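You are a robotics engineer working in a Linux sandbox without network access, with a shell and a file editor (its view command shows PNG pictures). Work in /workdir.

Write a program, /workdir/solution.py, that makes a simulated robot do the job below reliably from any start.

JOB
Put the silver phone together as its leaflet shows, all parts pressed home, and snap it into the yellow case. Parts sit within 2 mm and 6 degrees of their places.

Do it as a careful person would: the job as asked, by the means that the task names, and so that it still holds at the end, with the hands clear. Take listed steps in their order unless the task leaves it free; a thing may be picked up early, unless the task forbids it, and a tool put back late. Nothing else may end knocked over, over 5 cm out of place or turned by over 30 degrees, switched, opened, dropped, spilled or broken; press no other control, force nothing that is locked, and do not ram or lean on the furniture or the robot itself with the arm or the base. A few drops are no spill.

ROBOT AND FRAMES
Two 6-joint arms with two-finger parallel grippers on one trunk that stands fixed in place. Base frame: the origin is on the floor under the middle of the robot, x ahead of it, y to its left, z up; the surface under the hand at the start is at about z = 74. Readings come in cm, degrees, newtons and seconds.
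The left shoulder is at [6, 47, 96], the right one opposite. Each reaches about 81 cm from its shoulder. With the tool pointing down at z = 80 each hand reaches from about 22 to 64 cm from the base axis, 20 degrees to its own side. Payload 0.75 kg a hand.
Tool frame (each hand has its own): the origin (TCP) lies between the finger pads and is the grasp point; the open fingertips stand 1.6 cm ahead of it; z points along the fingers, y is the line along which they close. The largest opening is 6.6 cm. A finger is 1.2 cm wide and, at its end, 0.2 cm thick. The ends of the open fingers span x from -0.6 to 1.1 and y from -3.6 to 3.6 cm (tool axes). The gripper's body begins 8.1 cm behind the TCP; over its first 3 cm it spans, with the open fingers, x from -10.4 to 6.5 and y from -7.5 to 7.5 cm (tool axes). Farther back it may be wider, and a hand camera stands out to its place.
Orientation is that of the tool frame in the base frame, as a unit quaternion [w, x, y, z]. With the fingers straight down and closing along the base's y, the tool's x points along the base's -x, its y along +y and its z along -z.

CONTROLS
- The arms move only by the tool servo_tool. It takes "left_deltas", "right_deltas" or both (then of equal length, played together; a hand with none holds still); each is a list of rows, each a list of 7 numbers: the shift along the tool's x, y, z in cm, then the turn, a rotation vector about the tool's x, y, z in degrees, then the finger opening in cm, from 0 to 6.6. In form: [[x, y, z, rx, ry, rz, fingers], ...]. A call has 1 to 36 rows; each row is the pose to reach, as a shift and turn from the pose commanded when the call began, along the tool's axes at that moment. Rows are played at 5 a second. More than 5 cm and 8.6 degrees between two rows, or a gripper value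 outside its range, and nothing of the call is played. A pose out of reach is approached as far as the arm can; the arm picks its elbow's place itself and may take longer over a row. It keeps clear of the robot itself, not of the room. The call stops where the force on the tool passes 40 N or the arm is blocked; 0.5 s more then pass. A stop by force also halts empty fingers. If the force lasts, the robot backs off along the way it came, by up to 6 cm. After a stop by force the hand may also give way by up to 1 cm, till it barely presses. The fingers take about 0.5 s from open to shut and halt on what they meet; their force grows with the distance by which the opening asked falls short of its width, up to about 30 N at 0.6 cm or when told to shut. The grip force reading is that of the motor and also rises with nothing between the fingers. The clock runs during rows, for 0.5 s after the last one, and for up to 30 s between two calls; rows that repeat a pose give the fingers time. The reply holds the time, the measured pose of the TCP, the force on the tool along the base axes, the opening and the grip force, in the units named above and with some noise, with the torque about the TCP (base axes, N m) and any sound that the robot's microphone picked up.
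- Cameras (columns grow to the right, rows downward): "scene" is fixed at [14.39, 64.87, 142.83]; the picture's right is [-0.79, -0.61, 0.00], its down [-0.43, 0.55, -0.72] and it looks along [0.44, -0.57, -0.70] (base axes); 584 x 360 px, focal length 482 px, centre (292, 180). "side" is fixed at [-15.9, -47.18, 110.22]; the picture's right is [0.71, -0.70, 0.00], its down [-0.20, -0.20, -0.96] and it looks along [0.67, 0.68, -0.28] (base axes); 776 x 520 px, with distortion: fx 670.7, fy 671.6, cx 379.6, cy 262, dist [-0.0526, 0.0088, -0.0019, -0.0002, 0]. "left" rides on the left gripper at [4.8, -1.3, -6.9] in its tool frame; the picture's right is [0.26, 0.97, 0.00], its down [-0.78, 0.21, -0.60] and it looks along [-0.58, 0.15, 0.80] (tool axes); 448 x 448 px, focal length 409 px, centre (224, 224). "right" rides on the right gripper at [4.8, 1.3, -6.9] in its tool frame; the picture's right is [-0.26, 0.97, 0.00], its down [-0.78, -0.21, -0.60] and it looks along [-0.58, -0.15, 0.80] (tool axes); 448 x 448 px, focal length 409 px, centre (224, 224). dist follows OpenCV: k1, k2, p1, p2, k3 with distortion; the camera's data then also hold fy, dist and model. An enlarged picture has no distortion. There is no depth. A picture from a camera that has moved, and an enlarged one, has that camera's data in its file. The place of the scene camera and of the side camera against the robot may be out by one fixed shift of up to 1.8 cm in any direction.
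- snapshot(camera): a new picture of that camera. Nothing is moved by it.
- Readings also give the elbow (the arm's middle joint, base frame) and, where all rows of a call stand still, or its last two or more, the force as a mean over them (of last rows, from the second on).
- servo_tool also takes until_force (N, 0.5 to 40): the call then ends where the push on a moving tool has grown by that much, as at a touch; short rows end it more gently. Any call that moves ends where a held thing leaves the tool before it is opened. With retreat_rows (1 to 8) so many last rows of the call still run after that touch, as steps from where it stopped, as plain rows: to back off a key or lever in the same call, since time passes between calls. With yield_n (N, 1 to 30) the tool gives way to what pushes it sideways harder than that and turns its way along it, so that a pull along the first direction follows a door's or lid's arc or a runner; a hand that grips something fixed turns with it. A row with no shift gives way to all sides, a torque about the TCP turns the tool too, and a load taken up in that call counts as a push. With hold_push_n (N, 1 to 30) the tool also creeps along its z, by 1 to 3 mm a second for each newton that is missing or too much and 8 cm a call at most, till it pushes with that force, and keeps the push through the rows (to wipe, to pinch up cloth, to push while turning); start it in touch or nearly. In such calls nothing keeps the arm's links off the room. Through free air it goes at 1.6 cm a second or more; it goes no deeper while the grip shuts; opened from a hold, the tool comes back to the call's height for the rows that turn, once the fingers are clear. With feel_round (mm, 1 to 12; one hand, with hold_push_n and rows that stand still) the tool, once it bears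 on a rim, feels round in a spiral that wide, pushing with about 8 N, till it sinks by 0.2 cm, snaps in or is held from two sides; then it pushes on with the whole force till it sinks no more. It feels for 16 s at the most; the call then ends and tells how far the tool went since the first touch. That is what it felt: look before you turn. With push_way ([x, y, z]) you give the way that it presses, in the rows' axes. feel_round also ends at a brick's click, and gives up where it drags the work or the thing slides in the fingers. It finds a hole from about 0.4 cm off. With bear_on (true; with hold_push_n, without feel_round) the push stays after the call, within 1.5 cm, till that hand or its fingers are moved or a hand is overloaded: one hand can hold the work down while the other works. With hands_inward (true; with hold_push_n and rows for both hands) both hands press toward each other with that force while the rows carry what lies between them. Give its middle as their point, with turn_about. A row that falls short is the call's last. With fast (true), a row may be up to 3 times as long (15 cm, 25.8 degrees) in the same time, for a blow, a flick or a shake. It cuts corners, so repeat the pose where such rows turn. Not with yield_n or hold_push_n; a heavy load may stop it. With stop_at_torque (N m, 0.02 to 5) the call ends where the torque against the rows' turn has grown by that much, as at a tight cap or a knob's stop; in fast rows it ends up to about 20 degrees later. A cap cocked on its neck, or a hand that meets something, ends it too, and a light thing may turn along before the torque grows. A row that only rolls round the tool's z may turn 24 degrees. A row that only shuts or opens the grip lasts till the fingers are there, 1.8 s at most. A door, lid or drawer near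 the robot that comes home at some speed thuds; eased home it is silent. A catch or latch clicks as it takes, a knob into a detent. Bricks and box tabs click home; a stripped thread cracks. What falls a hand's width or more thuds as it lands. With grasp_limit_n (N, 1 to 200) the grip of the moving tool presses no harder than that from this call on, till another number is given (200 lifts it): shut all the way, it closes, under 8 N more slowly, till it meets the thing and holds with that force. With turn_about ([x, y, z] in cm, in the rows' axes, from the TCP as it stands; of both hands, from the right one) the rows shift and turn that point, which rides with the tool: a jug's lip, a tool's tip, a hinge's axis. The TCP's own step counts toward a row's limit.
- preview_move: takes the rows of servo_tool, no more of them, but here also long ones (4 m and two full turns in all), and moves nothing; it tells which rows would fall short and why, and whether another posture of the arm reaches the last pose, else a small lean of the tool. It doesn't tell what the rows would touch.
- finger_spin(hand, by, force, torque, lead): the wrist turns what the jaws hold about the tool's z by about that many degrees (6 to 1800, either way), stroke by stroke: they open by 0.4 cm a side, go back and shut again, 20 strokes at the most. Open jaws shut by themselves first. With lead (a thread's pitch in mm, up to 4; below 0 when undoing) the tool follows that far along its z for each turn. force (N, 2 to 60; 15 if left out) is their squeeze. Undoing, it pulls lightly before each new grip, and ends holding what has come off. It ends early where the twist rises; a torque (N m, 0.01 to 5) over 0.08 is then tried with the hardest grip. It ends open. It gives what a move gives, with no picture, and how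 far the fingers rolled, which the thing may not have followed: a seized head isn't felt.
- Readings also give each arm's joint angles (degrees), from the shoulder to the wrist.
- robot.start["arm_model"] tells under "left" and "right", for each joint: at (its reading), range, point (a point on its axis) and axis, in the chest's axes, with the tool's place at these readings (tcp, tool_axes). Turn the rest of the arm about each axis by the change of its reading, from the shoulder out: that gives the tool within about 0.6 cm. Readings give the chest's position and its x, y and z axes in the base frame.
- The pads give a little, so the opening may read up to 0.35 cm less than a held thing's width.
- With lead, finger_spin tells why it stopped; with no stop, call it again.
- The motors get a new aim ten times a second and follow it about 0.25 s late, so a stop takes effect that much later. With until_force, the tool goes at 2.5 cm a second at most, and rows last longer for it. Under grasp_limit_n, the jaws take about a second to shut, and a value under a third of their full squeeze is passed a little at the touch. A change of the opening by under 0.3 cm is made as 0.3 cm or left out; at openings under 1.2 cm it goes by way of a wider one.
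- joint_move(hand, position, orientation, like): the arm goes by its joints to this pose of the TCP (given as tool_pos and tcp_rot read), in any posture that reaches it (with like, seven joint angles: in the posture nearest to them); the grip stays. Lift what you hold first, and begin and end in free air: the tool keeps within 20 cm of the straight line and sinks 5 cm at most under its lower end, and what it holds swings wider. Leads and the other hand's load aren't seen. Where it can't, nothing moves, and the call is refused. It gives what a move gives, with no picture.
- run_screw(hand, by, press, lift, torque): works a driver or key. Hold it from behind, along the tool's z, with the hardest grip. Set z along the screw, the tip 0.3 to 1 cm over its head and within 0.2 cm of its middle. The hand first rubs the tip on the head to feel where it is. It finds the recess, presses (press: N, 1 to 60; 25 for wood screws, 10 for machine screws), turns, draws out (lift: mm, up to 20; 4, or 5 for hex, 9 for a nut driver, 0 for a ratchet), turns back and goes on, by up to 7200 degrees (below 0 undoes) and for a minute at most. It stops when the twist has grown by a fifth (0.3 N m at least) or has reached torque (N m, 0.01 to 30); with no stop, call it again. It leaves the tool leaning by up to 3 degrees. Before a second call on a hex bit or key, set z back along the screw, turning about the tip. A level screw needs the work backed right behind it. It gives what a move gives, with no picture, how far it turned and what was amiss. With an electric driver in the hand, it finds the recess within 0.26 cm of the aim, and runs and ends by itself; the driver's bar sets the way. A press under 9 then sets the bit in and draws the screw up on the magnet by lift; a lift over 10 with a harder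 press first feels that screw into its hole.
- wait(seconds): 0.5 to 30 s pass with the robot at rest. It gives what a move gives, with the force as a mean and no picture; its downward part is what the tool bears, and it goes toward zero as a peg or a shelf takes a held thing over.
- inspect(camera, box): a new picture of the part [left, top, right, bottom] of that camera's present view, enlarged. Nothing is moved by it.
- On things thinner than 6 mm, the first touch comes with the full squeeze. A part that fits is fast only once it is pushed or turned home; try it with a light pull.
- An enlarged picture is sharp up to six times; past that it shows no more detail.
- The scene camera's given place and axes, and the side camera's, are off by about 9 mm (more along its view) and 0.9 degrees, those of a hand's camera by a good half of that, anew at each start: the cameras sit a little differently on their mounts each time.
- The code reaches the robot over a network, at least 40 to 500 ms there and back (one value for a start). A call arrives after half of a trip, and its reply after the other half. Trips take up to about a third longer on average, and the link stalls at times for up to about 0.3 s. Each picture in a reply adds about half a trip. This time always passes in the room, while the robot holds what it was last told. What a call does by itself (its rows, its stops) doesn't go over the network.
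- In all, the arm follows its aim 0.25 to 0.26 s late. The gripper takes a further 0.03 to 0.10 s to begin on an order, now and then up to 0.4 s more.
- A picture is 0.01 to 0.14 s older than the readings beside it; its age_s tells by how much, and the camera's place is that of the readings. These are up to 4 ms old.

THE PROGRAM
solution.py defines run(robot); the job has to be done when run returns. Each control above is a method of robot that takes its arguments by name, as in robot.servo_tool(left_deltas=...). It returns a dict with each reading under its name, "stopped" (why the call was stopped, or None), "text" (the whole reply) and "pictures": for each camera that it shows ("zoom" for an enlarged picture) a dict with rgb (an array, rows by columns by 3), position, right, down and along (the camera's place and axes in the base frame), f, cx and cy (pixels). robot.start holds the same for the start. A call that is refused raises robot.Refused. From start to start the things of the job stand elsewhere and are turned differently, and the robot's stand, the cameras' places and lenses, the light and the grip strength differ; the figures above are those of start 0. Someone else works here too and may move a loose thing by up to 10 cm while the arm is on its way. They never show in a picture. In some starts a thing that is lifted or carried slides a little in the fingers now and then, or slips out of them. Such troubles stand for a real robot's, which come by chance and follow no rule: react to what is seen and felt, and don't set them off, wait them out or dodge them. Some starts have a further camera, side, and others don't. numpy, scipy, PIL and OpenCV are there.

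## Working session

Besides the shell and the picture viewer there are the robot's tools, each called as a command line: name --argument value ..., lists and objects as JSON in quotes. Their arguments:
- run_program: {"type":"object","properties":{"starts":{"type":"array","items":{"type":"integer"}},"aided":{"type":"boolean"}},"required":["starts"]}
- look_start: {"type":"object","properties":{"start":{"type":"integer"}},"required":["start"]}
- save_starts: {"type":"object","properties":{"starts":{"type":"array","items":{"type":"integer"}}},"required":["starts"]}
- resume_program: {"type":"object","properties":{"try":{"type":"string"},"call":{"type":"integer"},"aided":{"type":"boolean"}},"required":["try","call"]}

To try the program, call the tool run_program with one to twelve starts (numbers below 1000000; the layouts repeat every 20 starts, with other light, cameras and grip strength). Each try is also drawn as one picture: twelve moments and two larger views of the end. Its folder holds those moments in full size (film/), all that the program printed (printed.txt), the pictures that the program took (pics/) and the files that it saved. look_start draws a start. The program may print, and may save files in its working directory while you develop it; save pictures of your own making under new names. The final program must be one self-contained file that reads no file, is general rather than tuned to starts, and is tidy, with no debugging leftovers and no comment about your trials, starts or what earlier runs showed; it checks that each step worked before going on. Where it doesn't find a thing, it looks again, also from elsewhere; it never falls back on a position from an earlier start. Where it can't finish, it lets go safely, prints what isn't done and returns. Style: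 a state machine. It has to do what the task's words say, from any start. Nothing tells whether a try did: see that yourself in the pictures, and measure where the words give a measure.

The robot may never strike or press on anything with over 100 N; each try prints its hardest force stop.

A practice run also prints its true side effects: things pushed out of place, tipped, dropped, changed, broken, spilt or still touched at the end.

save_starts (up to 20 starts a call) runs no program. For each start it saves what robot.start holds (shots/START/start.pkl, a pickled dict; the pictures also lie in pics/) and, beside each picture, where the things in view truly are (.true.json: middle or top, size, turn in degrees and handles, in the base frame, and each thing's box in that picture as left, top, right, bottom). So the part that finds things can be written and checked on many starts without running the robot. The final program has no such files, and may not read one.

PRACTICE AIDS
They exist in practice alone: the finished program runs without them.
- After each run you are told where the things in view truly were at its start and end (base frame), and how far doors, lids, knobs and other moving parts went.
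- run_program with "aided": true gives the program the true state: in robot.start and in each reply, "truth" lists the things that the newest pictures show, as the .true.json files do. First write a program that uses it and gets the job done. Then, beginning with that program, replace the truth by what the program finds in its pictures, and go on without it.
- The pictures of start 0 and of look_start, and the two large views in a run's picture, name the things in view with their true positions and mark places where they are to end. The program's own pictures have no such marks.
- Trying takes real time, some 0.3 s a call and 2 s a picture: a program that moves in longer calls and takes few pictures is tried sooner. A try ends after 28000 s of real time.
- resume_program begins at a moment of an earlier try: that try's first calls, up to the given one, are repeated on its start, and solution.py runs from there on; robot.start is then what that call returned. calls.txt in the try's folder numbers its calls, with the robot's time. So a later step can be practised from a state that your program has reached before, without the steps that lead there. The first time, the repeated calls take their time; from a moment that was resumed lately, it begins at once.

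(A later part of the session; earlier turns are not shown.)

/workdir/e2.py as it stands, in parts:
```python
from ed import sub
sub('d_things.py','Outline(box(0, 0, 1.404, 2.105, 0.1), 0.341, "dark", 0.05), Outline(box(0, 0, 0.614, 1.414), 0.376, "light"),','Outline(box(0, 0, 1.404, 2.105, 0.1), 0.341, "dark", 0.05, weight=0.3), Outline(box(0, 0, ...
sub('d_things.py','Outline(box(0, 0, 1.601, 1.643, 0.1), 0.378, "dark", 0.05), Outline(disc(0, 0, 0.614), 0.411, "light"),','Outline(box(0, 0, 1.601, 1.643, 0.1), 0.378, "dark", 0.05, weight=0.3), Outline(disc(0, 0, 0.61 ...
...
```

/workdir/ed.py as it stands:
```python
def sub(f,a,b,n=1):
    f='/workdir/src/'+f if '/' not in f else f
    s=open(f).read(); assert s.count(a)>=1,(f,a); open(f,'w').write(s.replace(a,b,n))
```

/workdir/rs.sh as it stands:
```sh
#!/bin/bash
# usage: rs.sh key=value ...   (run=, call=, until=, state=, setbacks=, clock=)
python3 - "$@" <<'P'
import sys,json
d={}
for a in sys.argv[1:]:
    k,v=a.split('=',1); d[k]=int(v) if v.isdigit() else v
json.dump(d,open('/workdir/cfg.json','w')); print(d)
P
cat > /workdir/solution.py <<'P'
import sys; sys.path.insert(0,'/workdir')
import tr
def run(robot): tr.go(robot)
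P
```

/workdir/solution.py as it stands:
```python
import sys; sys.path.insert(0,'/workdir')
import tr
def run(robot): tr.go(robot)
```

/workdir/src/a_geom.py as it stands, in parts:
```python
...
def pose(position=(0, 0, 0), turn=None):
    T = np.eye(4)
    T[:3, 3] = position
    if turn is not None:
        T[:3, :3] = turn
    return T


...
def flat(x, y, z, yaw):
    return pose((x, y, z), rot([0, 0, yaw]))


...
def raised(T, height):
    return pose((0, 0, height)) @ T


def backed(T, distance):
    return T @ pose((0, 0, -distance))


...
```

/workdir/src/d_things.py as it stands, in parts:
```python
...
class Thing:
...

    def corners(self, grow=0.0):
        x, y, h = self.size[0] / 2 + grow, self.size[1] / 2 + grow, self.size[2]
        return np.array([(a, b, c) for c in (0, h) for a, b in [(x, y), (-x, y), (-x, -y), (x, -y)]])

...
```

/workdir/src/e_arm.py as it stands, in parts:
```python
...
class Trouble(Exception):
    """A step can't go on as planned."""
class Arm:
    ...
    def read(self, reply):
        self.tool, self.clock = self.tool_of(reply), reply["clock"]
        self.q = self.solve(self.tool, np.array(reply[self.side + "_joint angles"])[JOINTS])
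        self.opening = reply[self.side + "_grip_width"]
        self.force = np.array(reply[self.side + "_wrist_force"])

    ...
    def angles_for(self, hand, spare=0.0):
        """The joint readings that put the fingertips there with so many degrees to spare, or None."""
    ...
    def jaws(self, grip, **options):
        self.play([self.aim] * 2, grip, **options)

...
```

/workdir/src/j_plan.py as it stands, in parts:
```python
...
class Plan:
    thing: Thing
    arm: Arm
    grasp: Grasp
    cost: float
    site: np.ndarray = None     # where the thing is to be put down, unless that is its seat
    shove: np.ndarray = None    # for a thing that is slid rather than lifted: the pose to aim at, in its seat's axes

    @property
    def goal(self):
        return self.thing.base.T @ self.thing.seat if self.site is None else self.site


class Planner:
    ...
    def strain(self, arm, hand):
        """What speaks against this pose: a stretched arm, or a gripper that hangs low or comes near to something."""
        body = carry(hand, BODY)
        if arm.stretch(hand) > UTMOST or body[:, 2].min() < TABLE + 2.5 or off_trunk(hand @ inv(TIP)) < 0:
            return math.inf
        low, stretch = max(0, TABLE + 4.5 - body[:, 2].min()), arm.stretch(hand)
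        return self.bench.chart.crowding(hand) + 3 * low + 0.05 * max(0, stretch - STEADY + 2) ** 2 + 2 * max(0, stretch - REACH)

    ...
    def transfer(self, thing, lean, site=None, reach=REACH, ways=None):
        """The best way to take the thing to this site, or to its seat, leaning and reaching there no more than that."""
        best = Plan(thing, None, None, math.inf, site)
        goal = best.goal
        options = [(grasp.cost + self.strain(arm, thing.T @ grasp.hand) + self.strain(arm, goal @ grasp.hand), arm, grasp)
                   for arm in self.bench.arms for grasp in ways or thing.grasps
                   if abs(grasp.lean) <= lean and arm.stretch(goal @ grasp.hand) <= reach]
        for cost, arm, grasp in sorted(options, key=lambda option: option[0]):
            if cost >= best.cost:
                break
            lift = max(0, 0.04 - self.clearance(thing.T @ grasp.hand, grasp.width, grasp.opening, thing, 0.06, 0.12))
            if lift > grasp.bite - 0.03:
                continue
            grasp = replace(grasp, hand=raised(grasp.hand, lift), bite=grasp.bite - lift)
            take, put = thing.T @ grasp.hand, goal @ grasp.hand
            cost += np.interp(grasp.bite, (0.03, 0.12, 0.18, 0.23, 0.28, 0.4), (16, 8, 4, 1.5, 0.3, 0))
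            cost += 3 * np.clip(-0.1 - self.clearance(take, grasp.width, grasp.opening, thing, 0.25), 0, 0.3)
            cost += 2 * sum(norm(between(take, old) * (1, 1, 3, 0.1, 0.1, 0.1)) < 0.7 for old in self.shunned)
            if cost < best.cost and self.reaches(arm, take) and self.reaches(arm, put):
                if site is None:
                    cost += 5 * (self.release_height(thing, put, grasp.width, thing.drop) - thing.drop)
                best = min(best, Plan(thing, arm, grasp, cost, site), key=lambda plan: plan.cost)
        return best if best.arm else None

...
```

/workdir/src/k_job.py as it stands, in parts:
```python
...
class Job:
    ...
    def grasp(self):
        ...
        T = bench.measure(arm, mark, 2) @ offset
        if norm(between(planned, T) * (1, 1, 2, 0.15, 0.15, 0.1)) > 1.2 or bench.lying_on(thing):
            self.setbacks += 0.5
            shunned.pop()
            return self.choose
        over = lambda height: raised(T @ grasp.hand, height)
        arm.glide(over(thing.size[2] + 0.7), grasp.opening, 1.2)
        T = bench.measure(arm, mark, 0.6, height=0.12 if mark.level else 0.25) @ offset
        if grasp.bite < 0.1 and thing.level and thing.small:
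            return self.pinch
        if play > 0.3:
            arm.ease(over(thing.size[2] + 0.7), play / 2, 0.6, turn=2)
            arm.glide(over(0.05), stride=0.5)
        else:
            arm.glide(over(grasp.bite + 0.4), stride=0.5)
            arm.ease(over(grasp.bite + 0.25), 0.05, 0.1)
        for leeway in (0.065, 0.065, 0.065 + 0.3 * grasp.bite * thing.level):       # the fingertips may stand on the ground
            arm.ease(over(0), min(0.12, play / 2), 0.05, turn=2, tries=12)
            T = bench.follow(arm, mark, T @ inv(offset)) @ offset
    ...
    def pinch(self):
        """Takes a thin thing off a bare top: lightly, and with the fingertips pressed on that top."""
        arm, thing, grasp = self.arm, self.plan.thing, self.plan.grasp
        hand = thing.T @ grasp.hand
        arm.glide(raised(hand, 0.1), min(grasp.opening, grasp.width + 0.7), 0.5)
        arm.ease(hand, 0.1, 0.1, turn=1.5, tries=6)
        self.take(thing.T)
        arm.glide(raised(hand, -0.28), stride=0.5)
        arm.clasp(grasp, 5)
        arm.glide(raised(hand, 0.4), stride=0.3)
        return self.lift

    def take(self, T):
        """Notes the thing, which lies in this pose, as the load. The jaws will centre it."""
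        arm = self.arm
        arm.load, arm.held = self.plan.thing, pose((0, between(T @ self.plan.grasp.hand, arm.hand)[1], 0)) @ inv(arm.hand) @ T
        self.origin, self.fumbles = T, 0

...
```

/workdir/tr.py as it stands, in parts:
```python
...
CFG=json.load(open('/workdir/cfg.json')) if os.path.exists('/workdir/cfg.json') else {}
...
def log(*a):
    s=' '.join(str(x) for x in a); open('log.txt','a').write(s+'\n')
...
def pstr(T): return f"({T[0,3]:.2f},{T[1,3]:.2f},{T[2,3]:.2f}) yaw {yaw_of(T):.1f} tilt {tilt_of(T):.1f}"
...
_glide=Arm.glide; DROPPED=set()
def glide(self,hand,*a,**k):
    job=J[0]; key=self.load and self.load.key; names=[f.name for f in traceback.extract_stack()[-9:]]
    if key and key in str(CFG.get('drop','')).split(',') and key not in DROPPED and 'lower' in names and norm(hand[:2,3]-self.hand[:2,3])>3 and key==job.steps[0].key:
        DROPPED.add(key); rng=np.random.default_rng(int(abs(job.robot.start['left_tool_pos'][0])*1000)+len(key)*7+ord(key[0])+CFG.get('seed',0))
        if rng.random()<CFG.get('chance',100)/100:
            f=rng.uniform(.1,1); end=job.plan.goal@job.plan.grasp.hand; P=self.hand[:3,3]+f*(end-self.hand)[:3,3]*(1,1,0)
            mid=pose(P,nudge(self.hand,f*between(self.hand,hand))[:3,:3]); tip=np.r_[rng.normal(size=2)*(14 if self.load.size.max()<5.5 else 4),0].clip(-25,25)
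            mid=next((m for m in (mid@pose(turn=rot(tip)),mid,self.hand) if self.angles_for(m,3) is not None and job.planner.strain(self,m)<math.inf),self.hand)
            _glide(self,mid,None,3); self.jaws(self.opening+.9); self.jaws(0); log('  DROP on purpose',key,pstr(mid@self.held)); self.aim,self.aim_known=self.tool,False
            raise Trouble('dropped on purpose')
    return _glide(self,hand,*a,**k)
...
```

```bash
cd /workdir && cut -c1-200 runs/096_start1007/log.txt | head -150; head -5 runs/095_start1007/calls.txt; sed -n '135,145p' runs/095_start1007/calls.txt; echo; sed -n '135,145p' runs/096_start1007/calls.txt
```

```text
[140] t=200 BACK_OFF shield
[142] t=202 CHOOSE shield
  plan shield left turn 90 at [-0.   -0.3  -0.01] lean -12 room 1.4 bite 0.18 cost 4.90 seat cpu 0.0
[142] t=202 SEARCH shield
  [145] pick_out shield face [(0.95, [29.8, 3.7, 74.1], 2)]
  [145] see shield s0.95 v1.00 (29.83,3.73,74.10) yaw -99.2 tilt 2.0 moved [ -0.71  -0.14  -3.75   1.66   1.5  -13.46] true [30.0, 3.6] z[74.4, 74.5] yaw -100.0 tilt 0
[145] t=205 CHOOSE shield
  plan shield left turn 90 at [-0.   -0.3  -0.01] lean -12 room 1.4 bite 0.18 cost 4.90 seat cpu 0.0
[145] t=205 CHECK shield
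  [147] see frame s0.92 v0.61 (30.31,0.18,74.02) yaw -86.5 tilt 0.1 moved [ 0.03  0.    0.01  0.1   0.03 -0.43] true [30.7, -0.1] z[74.0, 74.6] yaw -86.0 tilt 0
  [147] see shield s0.85 v1.00 (29.70,3.77,74.26) yaw -99.1 tilt 2.3 moved [-0.04 -0.17  0.13  0.52 -0.32  0.6 ] true [30.0, 3.6] z[74.4, 74.5] yaw -100.0 tilt 0
  [150] see frame s0.97 v0.46 (30.32,0.13,74.05) yaw -86.4 tilt 0.1 moved [ 0.06  0.01  0.04 -0.07 -0.    0.01] true [30.7, -0.1] z[74.0, 74.6] yaw -86.0 tilt 0
  [150] see shield s0.96 v1.00 (29.71,3.84,74.39) yaw -99.0 tilt 1.5 moved [-0.11 -0.01  0.07 -0.35 -0.76  0.09] true [30.0, 3.6] z[74.4, 74.5] yaw -100.0 tilt 0
  FUSED [ -0.72  -0.29  -0.16   2.06   0.75 -12.58] [ -0.83  -0.28  -0.05   1.51   0.37 -12.59] => [ -0.8   -0.3    0.04   1.52   1.47 -12.47] true [30.0, 3.6] z[74.4, 74.5] yaw -100.0 tilt 0
  LIE shield [ -0.8   -0.3    0.04   1.52   1.47 -12.47] true tilt 0
[150] t=215 SET_RIGHT shield
  plan shield left turn 90 at [-0.   -0.3  -0.01] lean -12 room 1.4 bite 0.18 cost 4.90 seat cpu 0.0
[150] t=215 CHOOSE shield
  plan shield left turn 0 at [-0.3   0.    0.01] lean -12 room 1.4 bite 0.16 cost 6.44 seat cpu 0.2
[150] t=215 GRASP shield
  [153] see frame s0.96 v0.94 (30.30,0.17,74.05) yaw -86.5 tilt 0.1 moved [-0.02 -0.02  0.03  0.04 -0.02 -0.04] true [30.7, -0.1] z[74.0, 74.6] yaw -86.0 tilt 0
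  [155] see frame s0.96 v0.74 (30.30,0.14,74.02) yaw -86.5 tilt 0.0 moved [ 0.03 -0.01 -0.   -0.   -0.05 -0.02] true [30.7, -0.1] z[74.0, 74.6] yaw -86.0 tilt 0
  [155] ease 0 calls [ 0.06 -0.15 -0.    0.1 ] -> [ 0.06 -0.15 -0.    0.1 ] -0.0008883028737898258
  [157] ease 1 calls [-0.01  0.06 -0.11  0.18] -> [ 0.05 -0.03 -0.04 -0.06] -0.041458311154841
  [158] follow frame s0.96 v0.71 [-0.    0.01  0.01 -0.01  0.01  0.01]
  [160] clasp left width 1.67 opening 1.62 force 8.9
[160] t=230 LIFT shield
  [161] stopped: stopped in row 4 (left hand): the held thing left the tool; the commanded pose is now the measured one
  TROUBLE stopped in row 4 (left hand): the held thing left the tool; the commanded pose is now the measured one
[161] t=232 BACK_OFF shield
[164] t=236 CHOOSE shield
  plan shield left turn 0 at [-0.3   0.    0.01] lean -12 room 1.4 bite 0.16 cost 6.44 seat cpu 0.0
[164] t=236 SEARCH shield
  [167] pick_out shield face [(0.96, [30.1, 3.6, 74.1], 2)]
  [167] see shield s0.96 v1.00 (30.13,3.61,74.09) yaw -94.7 tilt 1.7 moved [ 0.16  0.5  -1.7   0.15 -0.58  4.27] true [30.3, 3.5] z[74.4, 74.5] yaw -95.0 tilt 0
[167] t=238 CHOOSE shield
  plan shield left turn 0 at [-0.3   0.    0.01] lean -12 room 1.4 bite 0.16 cost 6.44 seat cpu 0.0
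[167] t=238 CHECK shield
  [169] see frame s0.94 v0.60 (30.29,0.14,74.03) yaw -86.5 tilt 0.1 moved [ 0.   -0.01  0.01  0.06  0.03  0.03] true [30.7, -0.1] z[74.0, 74.6] yaw -86.0 tilt 0
  [169] see shield s0.86 v1.00 (29.98,3.64,74.26) yaw -94.3 tilt 2.4 moved [-0.03 -0.14  0.13  0.82  0.    0.39] true [30.3, 3.5] z[74.4, 74.5] yaw -95.0 tilt 0
  [172] see frame s0.96 v0.49 (30.34,0.14,74.05) yaw -86.4 tilt 0.1 moved [ 0.    0.05  0.03 -0.05  0.05  0.03] true [30.7, -0.1] z[74.0, 74.6] yaw -86.0 tilt 0
  [172] see shield s0.83 v1.00 (30.01,3.76,74.38) yaw -95.1 tilt 0.5 moved [-0.1  -0.02  0.06 -2.27 -1.68 -0.8 ] true [30.3, 3.5] z[74.4, 74.5] yaw -95.0 tilt 0
  FUSED [-0.61  0.01 -0.16  2.22  0.8  -7.83] [-0.73 -0.   -0.06 -0.32 -0.39 -8.69] => [-0.69 -0.02  0.04 -0.46  0.88 -8.81] true [30.3, 3.5] z[74.4, 74.5] yaw -95.0 tilt 0
  LIE shield [-0.69 -0.02  0.04 -0.46  0.88 -8.81] true tilt 0
[172] t=248 SET_RIGHT shield
  plan shield left turn 0 at [-0.3   0.    0.01] lean -12 room 1.4 bite 0.16 cost 6.44 seat cpu 0.0
[172] t=248 CHOOSE shield
  plan shield left turn 90 at [-0.   -0.3   0.05] lean -12 room 1.4 bite 0.12 cost 8.88 seat cpu 0.2
[172] t=248 GRASP shield
  [174] see frame s0.98 v0.45 (30.30,0.14,74.05) yaw -86.5 tilt 0.1 moved [ 0.   -0.03  0.03  0.   -0.09 -0.06] true [30.7, -0.1] z[74.0, 74.6] yaw -86.0 tilt 0
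  [176] see frame s0.96 v0.39 (30.32,0.16,74.04) yaw -86.6 tilt 0.1 moved [-0.02  0.02  0.02  0.05 -0.11 -0.06] true [30.7, -0.1] z[74.0, 74.6] yaw -86.0 tilt 0
  [176] ease 0 calls [ 0.15 -0.08 -0.08 -0.23] -> [ 0.15 -0.08 -0.08 -0.23] -0.08410666740769557
  [178] ease 1 calls [-0.04 -0.06 -0.11  0.07] -> [-0.04  0.08 -0.03  0.09] -0.03362558512695557
  [179] follow frame s0.96 v0.38 [ 0.02 -0.02 -0.01  0.02 -0.03 -0.02]
  [181] clasp left width 1.89 opening 1.83 force 8.1
[181] t=261 LIFT shield
  [182] stopped: stopped in row 4 (left hand): the held thing left the tool; the commanded pose is now the measured one
  TROUBLE stopped in row 4 (left hand): the held thing left the tool; the commanded pose is now the measured one
[182] t=263 BACK_OFF shield
[185] t=266 CHOOSE shield
  plan shield left turn 90 at [-0.   -0.3   0.05] lean -12 room 1.4 bite 0.12 cost 8.88 seat cpu 0.0
[185] t=266 SEARCH shield
  [188] pick_out shield face [(0.95, [30.1, 3.9, 74.1], 3)]
  [188] see shield s0.95 v1.00 (30.09,3.95,74.11) yaw -98.3 tilt 3.0 moved [-0.25  0.26 -1.72  2.54 -3.32 -2.87] true [30.3, 3.8] z[74.3, 74.6] yaw -99.0 tilt 4
[188] t=269 CHOOSE shield
  plan shield left turn 90 at [-0.   -0.3   0.05] lean -12 room 1.4 bite 0.12 cost 8.88 seat cpu 0.0
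[188] t=269 CHECK shield
  [190] see frame s0.93 v0.58 (30.31,0.19,74.03) yaw -86.5 tilt 0.1 moved [-0.04 -0.01  0.01  0.09  0.    0.02] true [30.7, -0.1] z[74.0, 74.6] yaw -86.0 tilt 0
  [190] see shield s0.89 v1.00 (29.94,3.99,74.28) yaw -98.3 tilt 3.4 moved [ 0.02 -0.12  0.15  0.46 -0.04 -0.04] true [30.3, 3.8] z[74.3, 74.6] yaw -99.0 tilt 4
  [193] see frame s0.98 v0.46 (30.31,0.17,74.04) yaw -86.5 tilt 0.1 moved [ 0.01 -0.    0.01 -0.07  0.04  0.04] true [30.7, -0.1] z[74.0, 74.6] yaw -86.0 tilt 0
  [193] see shield s0.97 v1.00 (29.94,4.09,74.36) yaw -98.3 tilt 3.6 moved [-0.09 -0.01  0.05 -0.33 -0.97  0.02] true [30.3, 3.8] z[74.3, 74.6] yaw -99.0 tilt 4
  FUSED [ -0.91  -0.03  -0.14   2.17  -2.63 -11.77] [ -1.03  -0.02  -0.07   1.67  -3.27 -11.78] => [ -0.98  -0.05   0.04   0.99  -2.29 -11.87] true [30.3, 3.8] z[74.3, 74.6] yaw -99.0 tilt 4
  LIE shield [ -0.98  -0.05   0.04   0.99  -2.29 -11.87] true tilt 4
[193] t=279 SET_RIGHT shield
  plan shield left turn 90 at [-0.   -0.3   0.05] lean -12 room 1.4 bite 0.12 cost 8.88 seat cpu 0.0
[193] t=279 CHOOSE shield
  plan shield left turn 180 at [-0.3   0.    0.03] lean 12 room 0.7 bite 0.14 cost 8.13 seat cpu 0.2
[193] t=279 GRASP shield
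  [195] see frame s0.99 v0.47 (30.32,0.14,74.04) yaw -86.5 tilt 0.1 moved [ 0.04  0.01  0.01  0.09 -0.03 -0.06] true [30.7, -0.1] z[74.0, 74.6] yaw -86.0 tilt 0
  [197] see frame s0.99 v0.33 (30.29,0.12,74.02) yaw -86.5 tilt 0.2 moved [ 0.03 -0.02 -0.    0.2  -0.06  0.02] true [30.7, -0.1] z[74.0, 74.6] yaw -86.0 tilt 0
  [197] ease 0 calls [-0.03  0.02  0.05 -0.05] -> [-0.03  0.02  0.05 -0.05] 0.045949995566161306
  [199] ease 1 calls [ 0.06  0.02 -0.06  0.06] -> [-0.04 -0.07 -0.03 -0.13] -0.028184224663789337
  [200] follow frame s0.99 v0.32 [-0.02  0.01  0.01  0.08 -0.02 -0.04]
  [202] clasp left width 1.67 opening 1.62 force 9.3
[202] t=290 LIFT shield
  [203] stopped: stopped in row 3 (left hand): the held thing left the tool; the commanded pose is now the measured one
  TROUBLE stopped in row 3 (left hand): the held thing left the tool; the commanded pose is now the measured one
[203] t=292 BACK_OFF shield
[206] t=296 CHOOSE shield
  plan shield left turn 180 at [-0.3   0.    0.03] lean 12 room 0.7 bite 0.14 cost 8.13 seat cpu 0.0
[206] t=296 SEARCH shield
  [210] pick_out shield face [(0.96, [30.2, 3.8, 74.1], 2)]
  [210] see shield s0.96 v1.00 (30.21,3.80,74.08) yaw -98.0 tilt 1.7 moved [ 0.15  0.32 -1.86 -0.32  3.49  0.53] true [30.4, 3.7] z[74.4, 74.5] yaw -98.0 tilt 0
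[210] t=302 CHOOSE shield
  plan shield left turn 180 at [-0.3   0.    0.03] lean 12 room 0.7 bite 0.14 cost 8.13 seat cpu 0.0
[210] t=302 CHECK shield
  [212] see frame s0.94 v0.60 (30.30,0.18,74.03) yaw -86.5 tilt 0.1 moved [-0.05  0.01  0.    0.04  0.02 -0.01] true [30.7, -0.1] z[74.0, 74.6] yaw -86.0 tilt 0
  [212] see shield s0.85 v1.00 (30.05,3.86,74.25) yaw -97.6 tilt 2.7 moved [ 0.01 -0.16  0.12  1.31 -0.21  0.48] true [30.4, 3.7] z[74.4, 74.5] yaw -98.0 tilt 0
  [215] see frame s0.97 v0.45 (30.31,0.17,74.03) yaw -86.4 tilt 0.1 moved [ 0.    0.01  0.   -0.08 -0.    0.06] true [30.7, -0.1] z[74.0, 74.6] yaw -86.0 tilt 0
  [215] see shield s0.86 v1.00 (30.05,3.97,74.35) yaw -98.4 tilt 0.5 moved [-0.1  -0.02  0.08 -2.56 -1.46 -0.84] true [30.4, 3.7] z[74.4, 74.5] yaw -98.0 tilt 0
  FUSED [ -0.79   0.07  -0.17   2.51   0.7  -11.08] [ -0.91   0.07  -0.07  -0.37  -0.21 -12.  ] => [ -0.87   0.06   0.04   0.15   1.12 -11.79] true [30.4, 3.7] z[74.4, 74.5] yaw -98.0 tilt 0
  LIE shield [ -0.87   0.06   0.04   0.15   1.12 -11.79] true tilt 0
[215] t=312 SET_RIGHT shield
  plan shield left turn 180 at [-0.3   0.    0.03] lean 12 room 0.7 bite 0.14 cost 8.13 seat cpu 0.0
[215] t=312 CHOOSE shield
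  plan shield left turn 0 at [-0.3  0.   0. ] lean 0 room 1.4 bite 0.10 cost 9.66 seat cpu 0.2
[215] t=312 GRASP shield
  [218] see frame s0.97 v0.93 (30.30,0.18,74.01) yaw -86.5 tilt 0.1 moved [-0.01 -0.01 -0.02  0.07  0.   -0.04] true [30.7, -0.1] z[74.0, 74.6] yaw -86.0 tilt 0
  [220] see frame s0.97 v0.75 (30.31,0.17,74.02) yaw -86.5 tilt 0.0 moved [ 0.    0.01 -0.01 -0.01 -0.04 -0.02] true [30.7, -0.1] z[74.0, 74.6] yaw -86.0 tilt 0
  [220] ease 0 calls [ 0.08 -0.16  0.01  0.17] -> [ 0.08 -0.16  0.01  0.17] 0.006534955697148348
  [221] ease 0 calls [ 0.04  0.01 -0.02 -0.2 ] -> [ 0.04  0.01 -0.02 -0.2 ] -0.01765243671761141
  [222] follow frame s0.96 v0.73 [-0.   -0.01  0.   -0.04 -0.    0.  ]
  [224] clasp left width 1.67 opening 1.64 force 8.7
[224] t=325 LIFT shield
  [225] stopped: stopped in row 4 (left hand): the held thing left the tool; the commanded pose is now the measured one
  TROUBLE stopped in row 4 (left hand): the held thing left the tool; the commanded pose is now the measured one
[225] t=327 BACK_OFF shield
[228] t=331 CHOOSE shield
  plan shield left turn 0 at [-0.3  0.   0. ] lean 0 room 1.4 bite 0.10 cost 9.66 seat cpu 0.0
[228] t=331 SEARCH shield
  [231] pick_out shield face [(0.95, [30.1, 3.9, 74.1], 3)]
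  [231] see shield s0.95 v1.00 (30.05,3.91,74.13) yaw -97.8 tilt 3.3 moved [ 0.09  0.04 -1.75  2.1  -3.9   0.45] true [30.3, 3.8] z[74.3, 74.6] yaw -98.0 tilt 4
[231] t=333 CHOOSE shield
  plan shield left turn 0 at [-0.3  0.   0. ] lean 0 room 1.4 bite 0.10 cost 9.66 seat cpu 0.0
[231] t=333 CHECK shield
  [233] see frame s0.94 v0.57 (30.33,0.19,74.03) yaw -86.5 tilt 0.1 moved [-0.01  0.03  0.01  0.08 -0.    0.04] true [30.7, -0.1] z[74.0, 74.6] yaw -86.0 tilt 0
  [233] see shield s0.88 v1.00 (29.94,3.96,74.27) yaw -97.8 tilt 3.6 moved [-0.01 -0.13  0.14  0.24 -0.09 -0.09] true [30.3, 3.8] z[74.3, 74.6] yaw -98.0 tilt 4
  [236] see frame s0.98 v0.46 (30.31,0.18,74.06) yaw -86.5 tilt 0.0 moved [ 0.01 -0.01  0.03 -0.06  0.02  0.01] true [30.7, -0.1] z[74.0, 74.6] yaw -86.0 tilt 0
  [236] see shield s0.95 v1.00 (29.92,4.07,74.36) yaw -97.7 tilt 3.7 moved [-0.11 -0.02  0.04 -0.19 -0.77  0.16] true [30.3, 3.8] z[74.3, 74.6] yaw -98.0 tilt 4
  FUSED [ -0.88  -0.05  -0.15   2.02  -2.87 -11.35] [ -1.01  -0.04  -0.09   1.7   -3.34 -11.22] => [ -0.96  -0.07   0.04   1.21  -2.47 -11.32] true [30.3, 3.8] z[74.3, 74.6] yaw -98.0 tilt 4
  LIE shield [ -0.96  -0.07   0.04   1.21  -2.47 -11.32] true tilt 4
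[236] t=343 SET_RIGHT shield
  plan shield left turn 0 at [-0.3  0.   0. ] lean 0 room 1.4 bite 0.10 cost 9.66 seat cpu 0.0
[236] t=343 CHOOSE shield
  plan shield left turn 90 at [0.   0.3  0.04] lean 12 room 1.4 bite 0.13 cost 8.23 seat cpu 0.2
[236] t=343 GRASP shield
  [238] see frame s0.93 v0.55 (30.28,0.17,74.04) yaw -86.6 tilt 0.2 moved [ 0.01 -0.04  0.01  0.09 -0.17 -0.08] true [30.7, -0.1] z[74.0, 74.6] yaw -86.0 tilt 0
  [240] see frame s0.94 v0.40 (30.28,0.17,74.04) yaw -86.5 tilt 0.2 moved [-0.   -0.01  0.01 -0.04 -0.21  0.01] true [30.7, -0.1] z[74.0, 74.6] yaw -86.0 tilt 0
  [240] ease 0 calls [ 0.1  -0.09  0.17  0.01] -> [ 0.1  -0.09  0.17  0.01] 0.1720670426439881
  [242] ease 1 calls [ 0.09 -0.   -0.22 -0.27] -> [-0.1   0.02 -0.03 -0.07] -0.03362743629567433
  [243] follow frame s0.93 v0.40 [-0.04  0.    0.02  0.05 -0.05 -0.01]
  [245] stopped: stopped in row 2 (left hand): the held thing left the tool; the commanded pose is now the measured one
  TROUBLE stopped in row 2 (left hand): the held thing left the tool; the commanded pose is now the measured one
[245] t=355 BACK_OFF shield
[248] t=359 CHOOSE shield
  plan shield left turn 90 at [0.   0.3  0.04] lean 12 room 1.4 bite 0.13 cost 8.23 seat cpu 0.0
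[248] t=359 SEARCH shield
  [251] pick_out shield face [(0.95, [29.8, 3.7, 74.1], 2)]
  [251] see shield s0.95 v1.00 (29.76,3.68,74.07) yaw -93.0 tilt 1.8 moved [ 0.33 -0.07 -0.44 -0.09  3.73  4.56] true [30.0, 3.5] z[74.4, 74.5] yaw -93.0 tilt 0
[251] t=363 CHOOSE shield
1 1.5 s joint_move
2 4.7 s servo_tool
3 5.6 s joint_move
4 8.0 s servo_tool
5 11.8 s servo_tool
135 192.5 s servo_tool
136 194.1 s servo_tool
137 195.5 s servo_tool
138 195.6 s inspect
139 199.4 s servo_tool
140 200.5 s wait
141 201.7 s servo_tool
142 202.6 s joint_move
143 206.0 s servo_tool
144 206.1 s snapshot
145 206.7 s inspect

135 192.5 s servo_tool
136 194.1 s servo_tool
137 195.5 s servo_tool
138 195.6 s inspect
139 198.9 s servo_tool
140 199.9 s wait
141 201.0 s servo_tool
142 201.9 s joint_move
143 205.3 s servo_tool
144 205.4 s snapshot
145 206.0 s inspect
```

```bash
cd /workdir && PYTHONPATH=. python3 - <<'E'
from ed import sub
sub('k_job.py','''        if grasp.bite < 0.1 and thing.level and thing.small:
            return self.pinch
''','''        if thing.thin and grasp.bite < 0.2 and self.plan.shove is None:
            self.origin = thing.T if thing.level else T
            return self.pinch
''')
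sub('k_job.py','''        """Takes a thin thing off a bare top: lightly, and with the fingertips pressed on that top."""
        arm, thing, grasp = self.arm, self.plan.thing, self.plan.grasp
        hand = thing.T @ grasp.hand
''','''        """Takes a thin thing that lies flat on something: lightly, and with the fingertips pressed down beside it."""
        arm, grasp = self.arm, self.plan.grasp
        hand = self.origin @ grasp.hand
''')
sub('k_job.py','''        self.take(thing.T)
''','''        self.take(self.origin)
''')
sub('d_things.py','''    def corners(self, grow=0.0):''','''    @property
    def thin(self):
        return self.size[2] < 0.15

    def corners(self, grow=0.0):''')
sub('j_plan.py','''            cost += np.interp(grasp.bite, (0.03, 0.12, 0.18, 0.23, 0.28, 0.4), (16, 8, 4, 1.5, 0.3, 0))
''','''            cost += np.interp(grasp.bite, (0.03, 0.12, 0.18, 0.23, 0.28, 0.4), (16, 8, 4, 1.5, 0.3, 0))
            cost += 0.4 * abs(grasp.lean) * (thing.thin and grasp.bite < 0.2)
''')
E
cat > patch.py <<'E'
E
rm patch.py; ./rs.sh run=095_start1007 call=142 state=choose steps=1
```

```text
{'run': '095_start1007', 'call': 142, 'state': 'choose', 'steps': 1}
```

resume_program --try "095_start1007" --call 142 --aided true

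```text
start 1007: the program ran to its end; ended at 261 s after 41 calls; force stops 0; side effects: none; picture: runs/097_start1007/film.png
truly, at the start (base frame, cm): yellow phone case middle [51.9, -0.3, 74.4], turned -65.0 degrees; earpiece speaker middle [41.1, 28.0, 75.5], turned 8.0 degrees; square loudspeaker middle [39.9, -23.2, 75.5], turned -109.0 degrees; vibration motor middle [39.3, -28.7, 75.5], turned -17.0 degrees; silver phone frame middle [36.1, -2.5, 74.3], turned -86.0 degrees; green logic board middle [50.5, 18.7, 75.4], turned -82.0 degrees; steel shield lid middle [51.1, 24.4, 75.4], turned -68.0 degrees; camera module middle [50.0, 29.2, 75.5], turned -91.0 degrees; blue charging board middle [40.6, -17.8, 75.5], turned -89.0 degrees; slim red battery middle [51.8, 6.3, 75.1], turned -178.0 degrees; black touch screen middle [48.4, -24.3, 75.4], turned -100.0 degrees; square parts board middle [46.0, 23.1, 74.6], turned -82.0 degrees; square parts board middle [44.9, -23.9, 74.6], turned -97.0 degrees; smartphone leaflet middle [69.8, 8.4, 87.3], turned -91.0 degrees
truly, at the end (base frame, cm): yellow phone case middle [51.9, -0.3, 74.4], turned -65.0 degrees; earpiece speaker middle [41.1, 28.0, 75.5], turned 8.0 degrees; square loudspeaker middle [39.9, -23.2, 75.5], turned -109.0 degrees; vibration motor middle [39.3, -28.7, 75.5], turned -17.0 degrees; silver phone frame middle [30.6, -0.1, 74.3], turned -86.0 degrees; green logic board middle [30.4, 2.8, 74.3], turned -87.0 degrees; steel shield lid middle [30.3, 2.8, 74.5], turned -87.0 degrees; camera module middle [50.0, 29.2, 75.5], turned -91.0 degrees; blue charging board middle [40.6, -17.8, 75.5], turned -89.0 degrees; slim red battery middle [51.8, 6.3, 75.1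], turned -178.0 degrees; black touch screen middle [48.4, -24.3, 75.4], turned -100.0 degrees; square parts board middle [46.0, 23.1, 74.6], turned -82.0 degrees; square parts board middle [44.9, -23.9, 74.6], turned -97.0 degrees; blue silicone pad middle [42.0, -58.8, 75.4], turned -88.0 degrees; smartphone leaflet middle [69.8, 8.4, 87.3], turned -91.0 degrees; open red phone middle [50.2, -58.8, 75.6], turned -93.0 degrees
Not yet in its seat: shield lid
Pressed home: shield lid
stopped by cfg
calls 183 pics 11 clock 261
```

```bash
cd /workdir && cut -c1-200 runs/097_start1007/log.txt | head -70; for r in 090 091 092 095 096 097; do echo $r $(sed -n '139,142p' runs/${r}_start1007/calls.txt); done
```

```text
[142] t=202 CHOOSE shield
  plan shield left turn 90 at [-0.   -0.3  -0.01] lean -12 room 1.4 bite 0.18 cost 4.90 seat cpu 0.0
[142] t=202 SEARCH shield
  [145] pick_out shield face [(0.95, [29.9, 2.8, 74.3], 2)]
  [145] see shield s0.95 v1.00 (29.92,2.84,74.27) yaw -91.5 tilt 1.7 moved [ 0.17 -0.02 -3.49  1.31  1.61 -5.84] true [30.1, 2.7] z[74.5, 74.7] yaw -92.0 tilt 0
[145] t=205 CHOOSE shield
  plan shield left turn 90 at [-0.   -0.3  -0.01] lean -12 room 1.4 bite 0.18 cost 4.90 seat cpu 0.0
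[145] t=205 CHECK shield
  [147] see frame s0.97 v0.54 (30.29,0.19,74.03) yaw -86.5 tilt 0.1 moved [ 0.03 -0.02  0.01  0.08 -0.03 -0.42] true [30.7, -0.1] z[74.0, 74.6] yaw -86.0 tilt 0
  [147] see shield s0.95 v1.00 (29.78,2.90,74.42) yaw -91.3 tilt 1.9 moved [-0.09 -0.13  0.15  0.25 -0.07  0.66] true [30.1, 2.7] z[74.5, 74.7] yaw -92.0 tilt 0
  [150] see frame s0.98 v0.52 (30.32,0.12,74.05) yaw -86.4 tilt 0.1 moved [ 0.08  0.02  0.04 -0.01  0.09  0.03] true [30.7, -0.1] z[74.0, 74.6] yaw -86.0 tilt 0
  [150] see shield s0.82 v1.00 (29.80,2.95,74.51) yaw -91.8 tilt 0.5 moved [-0.11 -0.01  0.01 -1.56 -1.23 -0.5 ] true [30.1, 2.7] z[74.5, 74.7] yaw -92.0 tilt 0
  FUSED [ 0.16 -0.23  0.01  1.46  1.15 -4.79] [ 0.04 -0.24  0.06 -0.33  0.28 -5.43] => [ 0.1  -0.25  0.18 -0.33  0.7  -5.46] true [30.1, 2.7] z[74.5, 74.7] yaw -92.0 tilt 0
  LIE shield [ 0.1  -0.25  0.18 -0.33  0.7  -5.46] true tilt 0
[150] t=215 SET_RIGHT shield
  plan shield left turn 90 at [ 0.    0.   -0.14] lean 0 room 1.4 bite 0.24 cost 1.29 seat cpu 0.1
[150] t=215 GRASP shield
  [152] see frame s0.95 v0.50 (30.30,0.15,74.04) yaw -86.5 tilt 0.0 moved [-0.02 -0.01  0.02 -0.03 -0.05 -0.08] true [30.7, -0.1] z[74.0, 74.6] yaw -86.0 tilt 0
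  [154] see frame s0.97 v0.43 (30.28,0.15,74.06) yaw -86.5 tilt 0.1 moved [-0.01 -0.03  0.04 -0.05 -0.08 -0.02] true [30.7, -0.1] z[74.0, 74.6] yaw -86.0 tilt 0
  [154] ease 0 calls [ 0.04 -0.23  0.19 -0.11] -> [ 0.04 -0.23  0.19 -0.11] 0.18990240632381017
  [159] ease 4 calls [-0.02 -0.04 -0.07 -0.13] -> [-0.07  0.07 -0.03 -0.16] 0.053427581766953836
  [160] follow frame s0.97 v0.40 [ 0.    0.01 -0.03 -0.01  0.01 -0.01]
  [161] ease 1 calls [-0.06  0.07 -0.07 -0.15] -> [ 0.02 -0.05  0.03 -0.03] 0.03291264143724959
  [162] follow frame s0.97 v0.41 [ 0.03  0.03  0.02  0.03 -0.03  0.  ]
[162] t=229 SLIDE shield
  [167] ease 4 calls [ 0.14  0.02 -0.   -5.58] -> [ 0.01 -0.    0.03 -0.06] 0.029416490583969335
[169] t=239 CHECK shield
  [171] see frame s0.94 v0.50 (30.28,0.12,74.03) yaw -86.6 tilt 0.1 moved [ 0.03 -0.01  0.01 -0.08 -0.06 -0.05] true [30.7, -0.1] z[74.0, 74.6] yaw -86.0 tilt 0
  [171] see shield s0.91 v1.00 (30.03,3.03,74.52) yaw -86.6 tilt 0.6 moved [-0.05 -0.    0.    0.63  0.29 -0.06] true [30.4, 2.8] z[74.5, 74.7] yaw -87.0 tilt 0
  [174] see frame s0.98 v0.65 (30.29,0.12,74.04) yaw -86.5 tilt 0.2 moved [ 0.    0.01  0.02  0.18 -0.01  0.02] true [30.7, -0.1] z[74.0, 74.6] yaw -86.0 tilt 0
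  [174] see shield s0.81 v1.00 (29.97,3.00,74.51) yaw -87.1 tilt 1.6 moved [ 0.02 -0.06 -0.03 -1.53  1.22 -0.46] true [30.4, 2.8] z[74.5, 74.7] yaw -87.0 tilt 0
  FUSED [-0.02  0.02  0.1   0.61  0.19 -0.09] [ 0.01 -0.04  0.08 -0.98  1.37 -0.55] => [-0.02 -0.01  0.18 -0.11  1.5  -0.21] true [30.4, 2.8] z[74.5, 74.7] yaw -87.0 tilt 0
  LIE shield [-0.02 -0.01  0.18 -0.11  1.5  -0.21] true tilt 0
[174] t=248 PRESS shield
  [178] ease 1 calls [ 0.13 -0.11 -0.04 -0.17] -> [-0.02 -0.03 -0.06 -0.07] -0.03885405055324043
  [179] heard: snap
  [180] bear 14 [ 0.02  0.02 -0.  ] low -0.06 [ 4.2 -6.4 19.8]
[181] t=260 CHECK shield
  [183] see frame s0.99 v0.53 (30.25,0.20,74.03) yaw -86.4 tilt 0.3 moved [-0.08 -0.03  0.01  0.25 -0.    0.1 ] true [30.6, -0.1] z[74.0, 74.6] yaw -86.0 tilt 0
  [183] see shield s0.93 v1.00 (29.93,3.07,74.39) yaw -86.9 tilt 1.8 moved [ 0.01 -0.04 -0.07 -0.7   1.71 -0.51] true [30.3, 2.8] z[74.4, 74.5] yaw -87.0 tilt 0
  LIE shield [ 0.01 -0.04 -0.04 -0.7   1.71 -0.51] true tilt 0
[183] t=261 NEXT_STEP shield
090 139 199.4 s servo_tool 140 200.6 s servo_tool 141 201.4 s joint_move 142 204.8 s servo_tool
091 139 196.2 s inspect 140 199.6 s servo_tool 141 199.6 s snapshot 142 201.2 s servo_tool
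092 139 196.2 s inspect 140 198.9 s servo_tool 141 200.1 s servo_tool 142 202.3 s servo_tool
095 139 199.4 s servo_tool 140 200.5 s wait 141 201.7 s servo_tool 142 202.6 s joint_move
096 139 198.9 s servo_tool 140 199.9 s wait 141 201.0 s servo_tool 142 201.9 s joint_move
097 139 198.9 s servo_tool 140 199.9 s wait 141 201.0 s servo_tool 142 201.8 s joint_move
```

```bash
cd /workdir && PYTHONPATH=. python3 - <<'E'
s=open('tr.py').read()
s=s.replace("""            _glide(self,mid,None,3); self.jaws(self.opening+.9)""","""            if CFG.get('toss'):
                other=[a for a in job.bench.arms if a is not self][0]; sg=np.sign(self.shoulder[1])
                c=[flat(x,sg*y,TABLE+z,0)@pose(turn=rot([-sg*ang,0,0]))@flat(0,0,0,roll)@inv(self.held) for ang in (112,104,96) for z in (9,11,13) for x,y in ((33,11),(35,9),(38,6)) for roll in range(0,360,90)]
                mid=next(m for m in c if self.angles_for(m,3) is not None and job.planner.strain(self,m)<1 and self.angles_for(raised(backed(m,4),8),3) is not None)
                _glide(self,raised(self.hand,14),None,3); _glide(self,raised(backed(mid,4),8),None,3)
                _glide(self,mid,None,3); T=mid@self.held; self.jaws(self.opening+.9); self.jaws(0); log('  TOSS on purpose',key,pstr(T))
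                _glide(self,raised(backed(mid,4),8),None,3); _glide(self,flat(*T[:2,3],TABLE+14,0)@DOWN,None,3); self.aim,self.aim_known=self.tool,False
                raise Trouble('tossed on purpose')
            _glide(self,mid,None,3); self.jaws(self.opening+.9)""")
open('tr.py','w').write(s)
E
./rs.sh drop=shield toss=1 until=earpiece; python3 -c "import tr"
```

```text
{'drop': 'shield', 'toss': 1, 'until': 'earpiece'}
```

run_program --starts '[101,103,106,108]' --aided true

```text
start 101: the program ran to its end; ended at 419 s after 253 calls; force stops 0; side effects: none; picture: runs/098_start101/film.png
truly, at the start (base frame, cm): yellow phone case middle [51.6, -1.9, 74.4], turned 92.0 degrees; earpiece speaker middle [44.4, 30.2, 75.5], turned 2.0 degrees; square loudspeaker middle [30.2, -15.1, 75.5], turned -97.0 degrees; vibration motor middle [30.7, -20.5, 75.5], turned -5.0 degrees; silver phone frame middle [35.0, 9.3, 74.3], turned -96.0 degrees; green logic board middle [52.7, 20.0, 75.4], turned -88.0 degrees; steel shield lid middle [53.9, 25.5, 75.4], turned -74.0 degrees; camera module middle [53.4, 30.5, 75.5], turned -97.0 degrees; blue charging board middle [29.7, -9.6, 75.5], turned -77.0 degrees; slim red battery middle [33.7, 18.9, 74.6], turned -131.0 degrees; black touch screen middle [38.7, -14.3, 75.4], turned -88.0 degrees; square parts board middle [35.2, -14.6, 74.6], turned -85.0 degrees; square parts board middle [48.8, 24.8, 74.6], turned -88.0 degrees; smartphone leaflet middle [73.2, 6.3, 87.3], turned -83.0 degrees; green plug middle [47.2, 52.1, 74.5], turned -90.0 degrees; blue silicone pad middle [42.0, -53.8, 75.4], turned -88.0 degrees
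truly, at the end (base frame, cm): yellow phone case middle [51.6, -1.9, 74.4], turned 92.0 degrees; earpiece speaker middle [44.3, 30.2, 75.5], turned 2.0 degrees; square loudspeaker middle [30.2, -15.1, 75.5], turned -97.0 degrees; vibration motor middle [30.7, -20.5, 75.5], turned -5.0 degrees; silver phone frame middle [31.1, 2.9, 74.3], turned -96.0 degrees; green logic board middle [31.4, 5.8, 74.3], turned -96.0 degrees; steel shield lid middle [31.3, 5.8, 74.5], turned -96.0 degrees; camera module middle [53.3, 30.6, 75.5], turned -97.0 degrees; blue charging board middle [29.7, -9.6, 75.5], turned -77.0 degrees; slim red battery middle [31.3, 24.0, 74.2], turned -130.0 degrees; black touch screen middle [38.7, -14.3, 75.4], turned -88.0 degrees; square parts board middle [35.2, -14.6, 74.6], turned -85.0 degrees; square parts board middle [48.7, 24.9, 74.6], turned -88.0 degrees; blue silicone pad middle [42.0, -53.8, 75.4], turned -88.0 degrees; open red phone middle [50.2, -53.8, 75.6], turned -93.0 degrees; smartphone leaflet middle [73.2, 6.3, 87.3], turned -83.0 degrees
Pressed home: logic board
[185] lower shield: Setback: tossed on purpose
[200] pinch shield: Setback: stopped in row 4 (left hand): the held thing left the tool; the commanded pose is now the measured one
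Pressed home: shield lid
stopped by cfg
calls 253 pics 81 clock 419

start 103: the program ran to its end; ended at 462 s after 279 calls; force stops 0; side effects: none; picture: runs/098_start103/film.png
truly, at the start (base frame, cm): yellow phone case middle [51.4, -5.6, 74.4], turned -43.0 degrees; earpiece speaker middle [33.5, 21.8, 75.5], turned 16.0 degrees; square loudspeaker middle [40.1, -29.4, 75.5], turned -98.0 degrees; vibration motor middle [40.5, -34.9, 75.5], turned -6.0 degrees; silver phone frame middle [37.8, -6.8, 74.3], turned -90.0 degrees; green logic board middle [44.1, 14.0, 75.4], turned -74.0 degrees; steel shield lid middle [44.0, 19.6, 75.4], turned -60.0 degrees; camera module middle [42.2, 24.3, 75.5], turned -83.0 degrees; blue charging board middle [39.7, -23.9, 75.5], turned -78.0 degrees; slim red battery middle [40.9, 8.8, 74.6], turned 12.0 degrees; black touch screen middle [48.6, -28.8, 75.4], turned -89.0 degrees; square parts board middle [45.1, -29.0, 74.6], turned -86.0 degrees; square parts board middle [39.1, 17.7, 74.6], turned -74.0 degrees; blue silicone pad middle [42.0, -63.8, 75.4], turned -88.0 degrees; smartphone leaflet middle [73.3, -6.6, 87.3], turned -98.0 degrees; open red phone middle [50.2, -63.8, 75.6], turned -93.0 degrees
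truly, at the end (base frame, cm): yellow phone case middle [51.4, -5.6, 74.4], turned -43.0 degrees; earpiece speaker middle [33.5, 21.7, 75.5], turned 17.0 degrees; square loudspeaker middle [40.1, -29.4, 75.5], turned -98.0 degrees; vibration motor middle [40.5, -34.9, 75.5], turned -6.0 degrees; silver phone frame middle [28.5, -1.5, 74.3], turned -95.0 degrees; green logic board middle [28.7, 1.4, 74.3], turned -95.0 degrees; steel shield lid middle [28.6, 1.4, 74.5], turned -95.0 degrees; camera module middle [42.1, 24.3, 75.5], turned -82.0 degrees; blue charging board middle [39.7, -23.9, 75.5], turned -78.0 degrees; slim red battery middle [41.0, 8.7, 74.6], turned 12.0 degrees; black touch screen middle [48.6, -28.8, 75.4], turned -89.0 degrees; square parts board middle [39.1, 17.7, 74.6], turned -73.0 degrees; square parts board middle [45.1, -29.0, 74.6], turned -86.0 degrees; blue silicone pad middle [42.0, -63.8, 75.4], turned -88.0 degrees; green lead middle [35.9, 45.5, 74.2]; green plug middle [47.1, 42.1, 74.5], turned -90.0 degrees
Pressed home: logic board
[146] lower shield: Setback: tossed on purpose
[168] lift shield: Setback: the fingers missed the shield lid
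Not yet in its seat: shield lid
Pressed home: shield lid
stopped by cfg
calls 279 pics 91 clock 462

start 106: the program ran to its end; ended at 282 s after 208 calls; force stops 0; side effects: none; picture: runs/098_start106/film.png
truly, at the start (base frame, cm): yellow phone case middle [52.9, 3.9, 74.4], turned -93.0 degrees; earpiece speaker middle [40.8, 30.6, 75.5], turned -18.0 degrees; square loudspeaker middle [40.3, -14.5, 75.5], turned -119.0 degrees; vibration motor middle [38.7, -19.8, 75.5], turned -27.0 degrees; silver phone frame middle [41.8, 3.6, 74.3], turned -105.0 degrees; green logic board middle [45.1, 18.2, 75.4], turned -108.0 degrees; steel shield lid middle [48.2, 23.0, 75.4], turned -94.0 degrees; camera module middle [49.3, 27.8, 75.5], turned -117.0 degrees; blue charging board middle [41.9, -9.3, 75.5], turned -99.0 degrees; slim red battery middle [55.8, 6.5, 75.1], turned -159.0 degrees; black touch screen middle [48.4, -17.0, 75.4], turned -110.0 degrees; square parts board middle [45.1, -16.0, 74.6], turned -107.0 degrees; square parts board middle [43.1, 24.1, 74.6], turned -108.0 degrees; smartphone leaflet middle [73.6, -5.0, 87.3], turned -91.0 degrees; blue silicone pad middle [47.0, -53.8, 75.4], turned -88.0 degrees; open red phone middle [55.2, -53.8, 75.6], turned -93.0 degrees
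truly, at the end (base frame, cm): yellow phone case middle [52.9, 3.9, 74.4], turned -93.0 degrees; earpiece speaker middle [40.8, 30.7, 75.5], turned -18.0 degrees; square loudspeaker middle [40.3, -14.5, 75.5], turned -119.0 degrees; vibration motor middle [38.7, -19.8, 75.5], turned -27.0 degrees; silver phone frame middle [33.6, 1.7, 74.3], turned -85.0 degrees; green logic board middle [33.3, 4.6, 74.3], turned -85.0 degrees; steel shield lid middle [33.2, 4.6, 74.5], turned -85.0 degrees; camera module middle [49.3, 27.9, 75.5], turned -117.0 degrees; blue charging board middle [41.9, -9.3, 75.5], turned -99.0 degrees; slim red battery middle [55.8, 6.5, 75.1], turned -159.0 degrees; black touch screen middle [48.4, -17.0, 75.4], turned -110.0 degrees; square parts board middle [43.0, 24.1, 74.6], turned -108.0 degrees; square parts board middle [45.1, -16.0, 74.6], turned -107.0 degrees; blue silicone pad middle [47.0, -53.8, 75.4], turned -88.0 degrees; smartphone leaflet middle [73.6, -5.0, 87.3], turned -91.0 degrees; open red phone middle [55.2, -53.8, 75.6], turned -93.0 degrees
Pressed home: logic board
[150] lower shield: Setback: tossed on purpose
[165] pinch shield: Setback: stopped in row 4 (left hand): the held thing left the tool; the commanded pose is now the measured one
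Pressed home: shield lid
stopped by cfg
calls 208 pics 78 clock 282

start 108: the program ran to its end; ended at 301 s after 185 calls; force stops 0; side effects: none; picture: runs/098_start108/film.png
truly, at the start (base frame, cm): yellow phone case middle [54.5, -4.5, 74.4], turned -92.0 degrees; earpiece speaker middle [43.3, 24.4, 75.5], turned -16.0 degrees; square loudspeaker middle [44.0, -30.0, 75.5], turned -94.0 degrees; vibration motor middle [44.7, -35.4, 75.5], turned -2.0 degrees; silver phone frame middle [44.3, -3.4, 74.3], turned -77.0 degrees; green logic board middle [48.0, 12.1, 75.4], turned -106.0 degrees; steel shield lid middle [50.9, 17.0, 75.4], turned -92.0 degrees; camera module middle [51.9, 21.9, 75.5], turned -115.0 degrees; blue charging board middle [43.2, -24.5, 75.5], turned -74.0 degrees; slim red battery middle [47.6, -19.9, 74.6], turned 66.0 degrees; black touch screen middle [52.4, -28.8, 75.4], turned -85.0 degrees; square parts board middle [48.9, -29.3, 74.6], turned -82.0 degrees; square parts board middle [45.8, 18.0, 74.6], turned -106.0 degrees; blue silicone pad middle [47.0, -63.8, 75.4], turned -88.0 degrees; open red phone middle [55.2, -63.8, 75.6], turned -93.0 degrees; smartphone leaflet middle [76.0, -2.9, 87.3], turned -71.0 degrees
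truly, at the end (base frame, cm): yellow phone case middle [54.5, -4.5, 74.4], turned -92.0 degrees; earpiece speaker middle [43.3, 24.4, 75.5], turned -16.0 degrees; square loudspeaker middle [44.0, -30.0, 75.5], turned -94.0 degrees; vibration motor middle [44.7, -35.4, 75.5], turned -2.0 degrees; silver phone frame middle [37.9, -0.7, 74.3], turned -76.0 degrees; green logic board middle [37.2, 2.1, 74.3], turned -76.0 degrees; steel shield lid middle [37.1, 2.1, 74.5], turned -75.0 degrees; camera module middle [51.9, 21.9, 75.5], turned -115.0 degrees; blue charging board middle [43.2, -24.5, 75.5], turned -74.0 degrees; slim red battery middle [47.6, -19.9, 74.6], turned 66.0 degrees; black touch screen middle [52.4, -28.8, 75.4], turned -85.0 degrees; square parts board middle [45.8, 18.0, 74.6], turned -106.0 degrees; square parts board middle [48.9, -29.3, 74.6], turned -82.0 degrees; smartphone leaflet middle [76.0, -2.9, 87.3], turned -71.0 degrees; green plug middle [52.1, 42.1, 74.5], turned -90.0 degrees; green lead middle [40.9, 45.5, 74.2]
[67] grasp logic: Setback: the phone isn't where it was
Pressed home: logic board
[135] lower shield: Setback: tossed on purpose
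Pressed home: shield lid
stopped by cfg
calls 185 pics 69 clock 300
```

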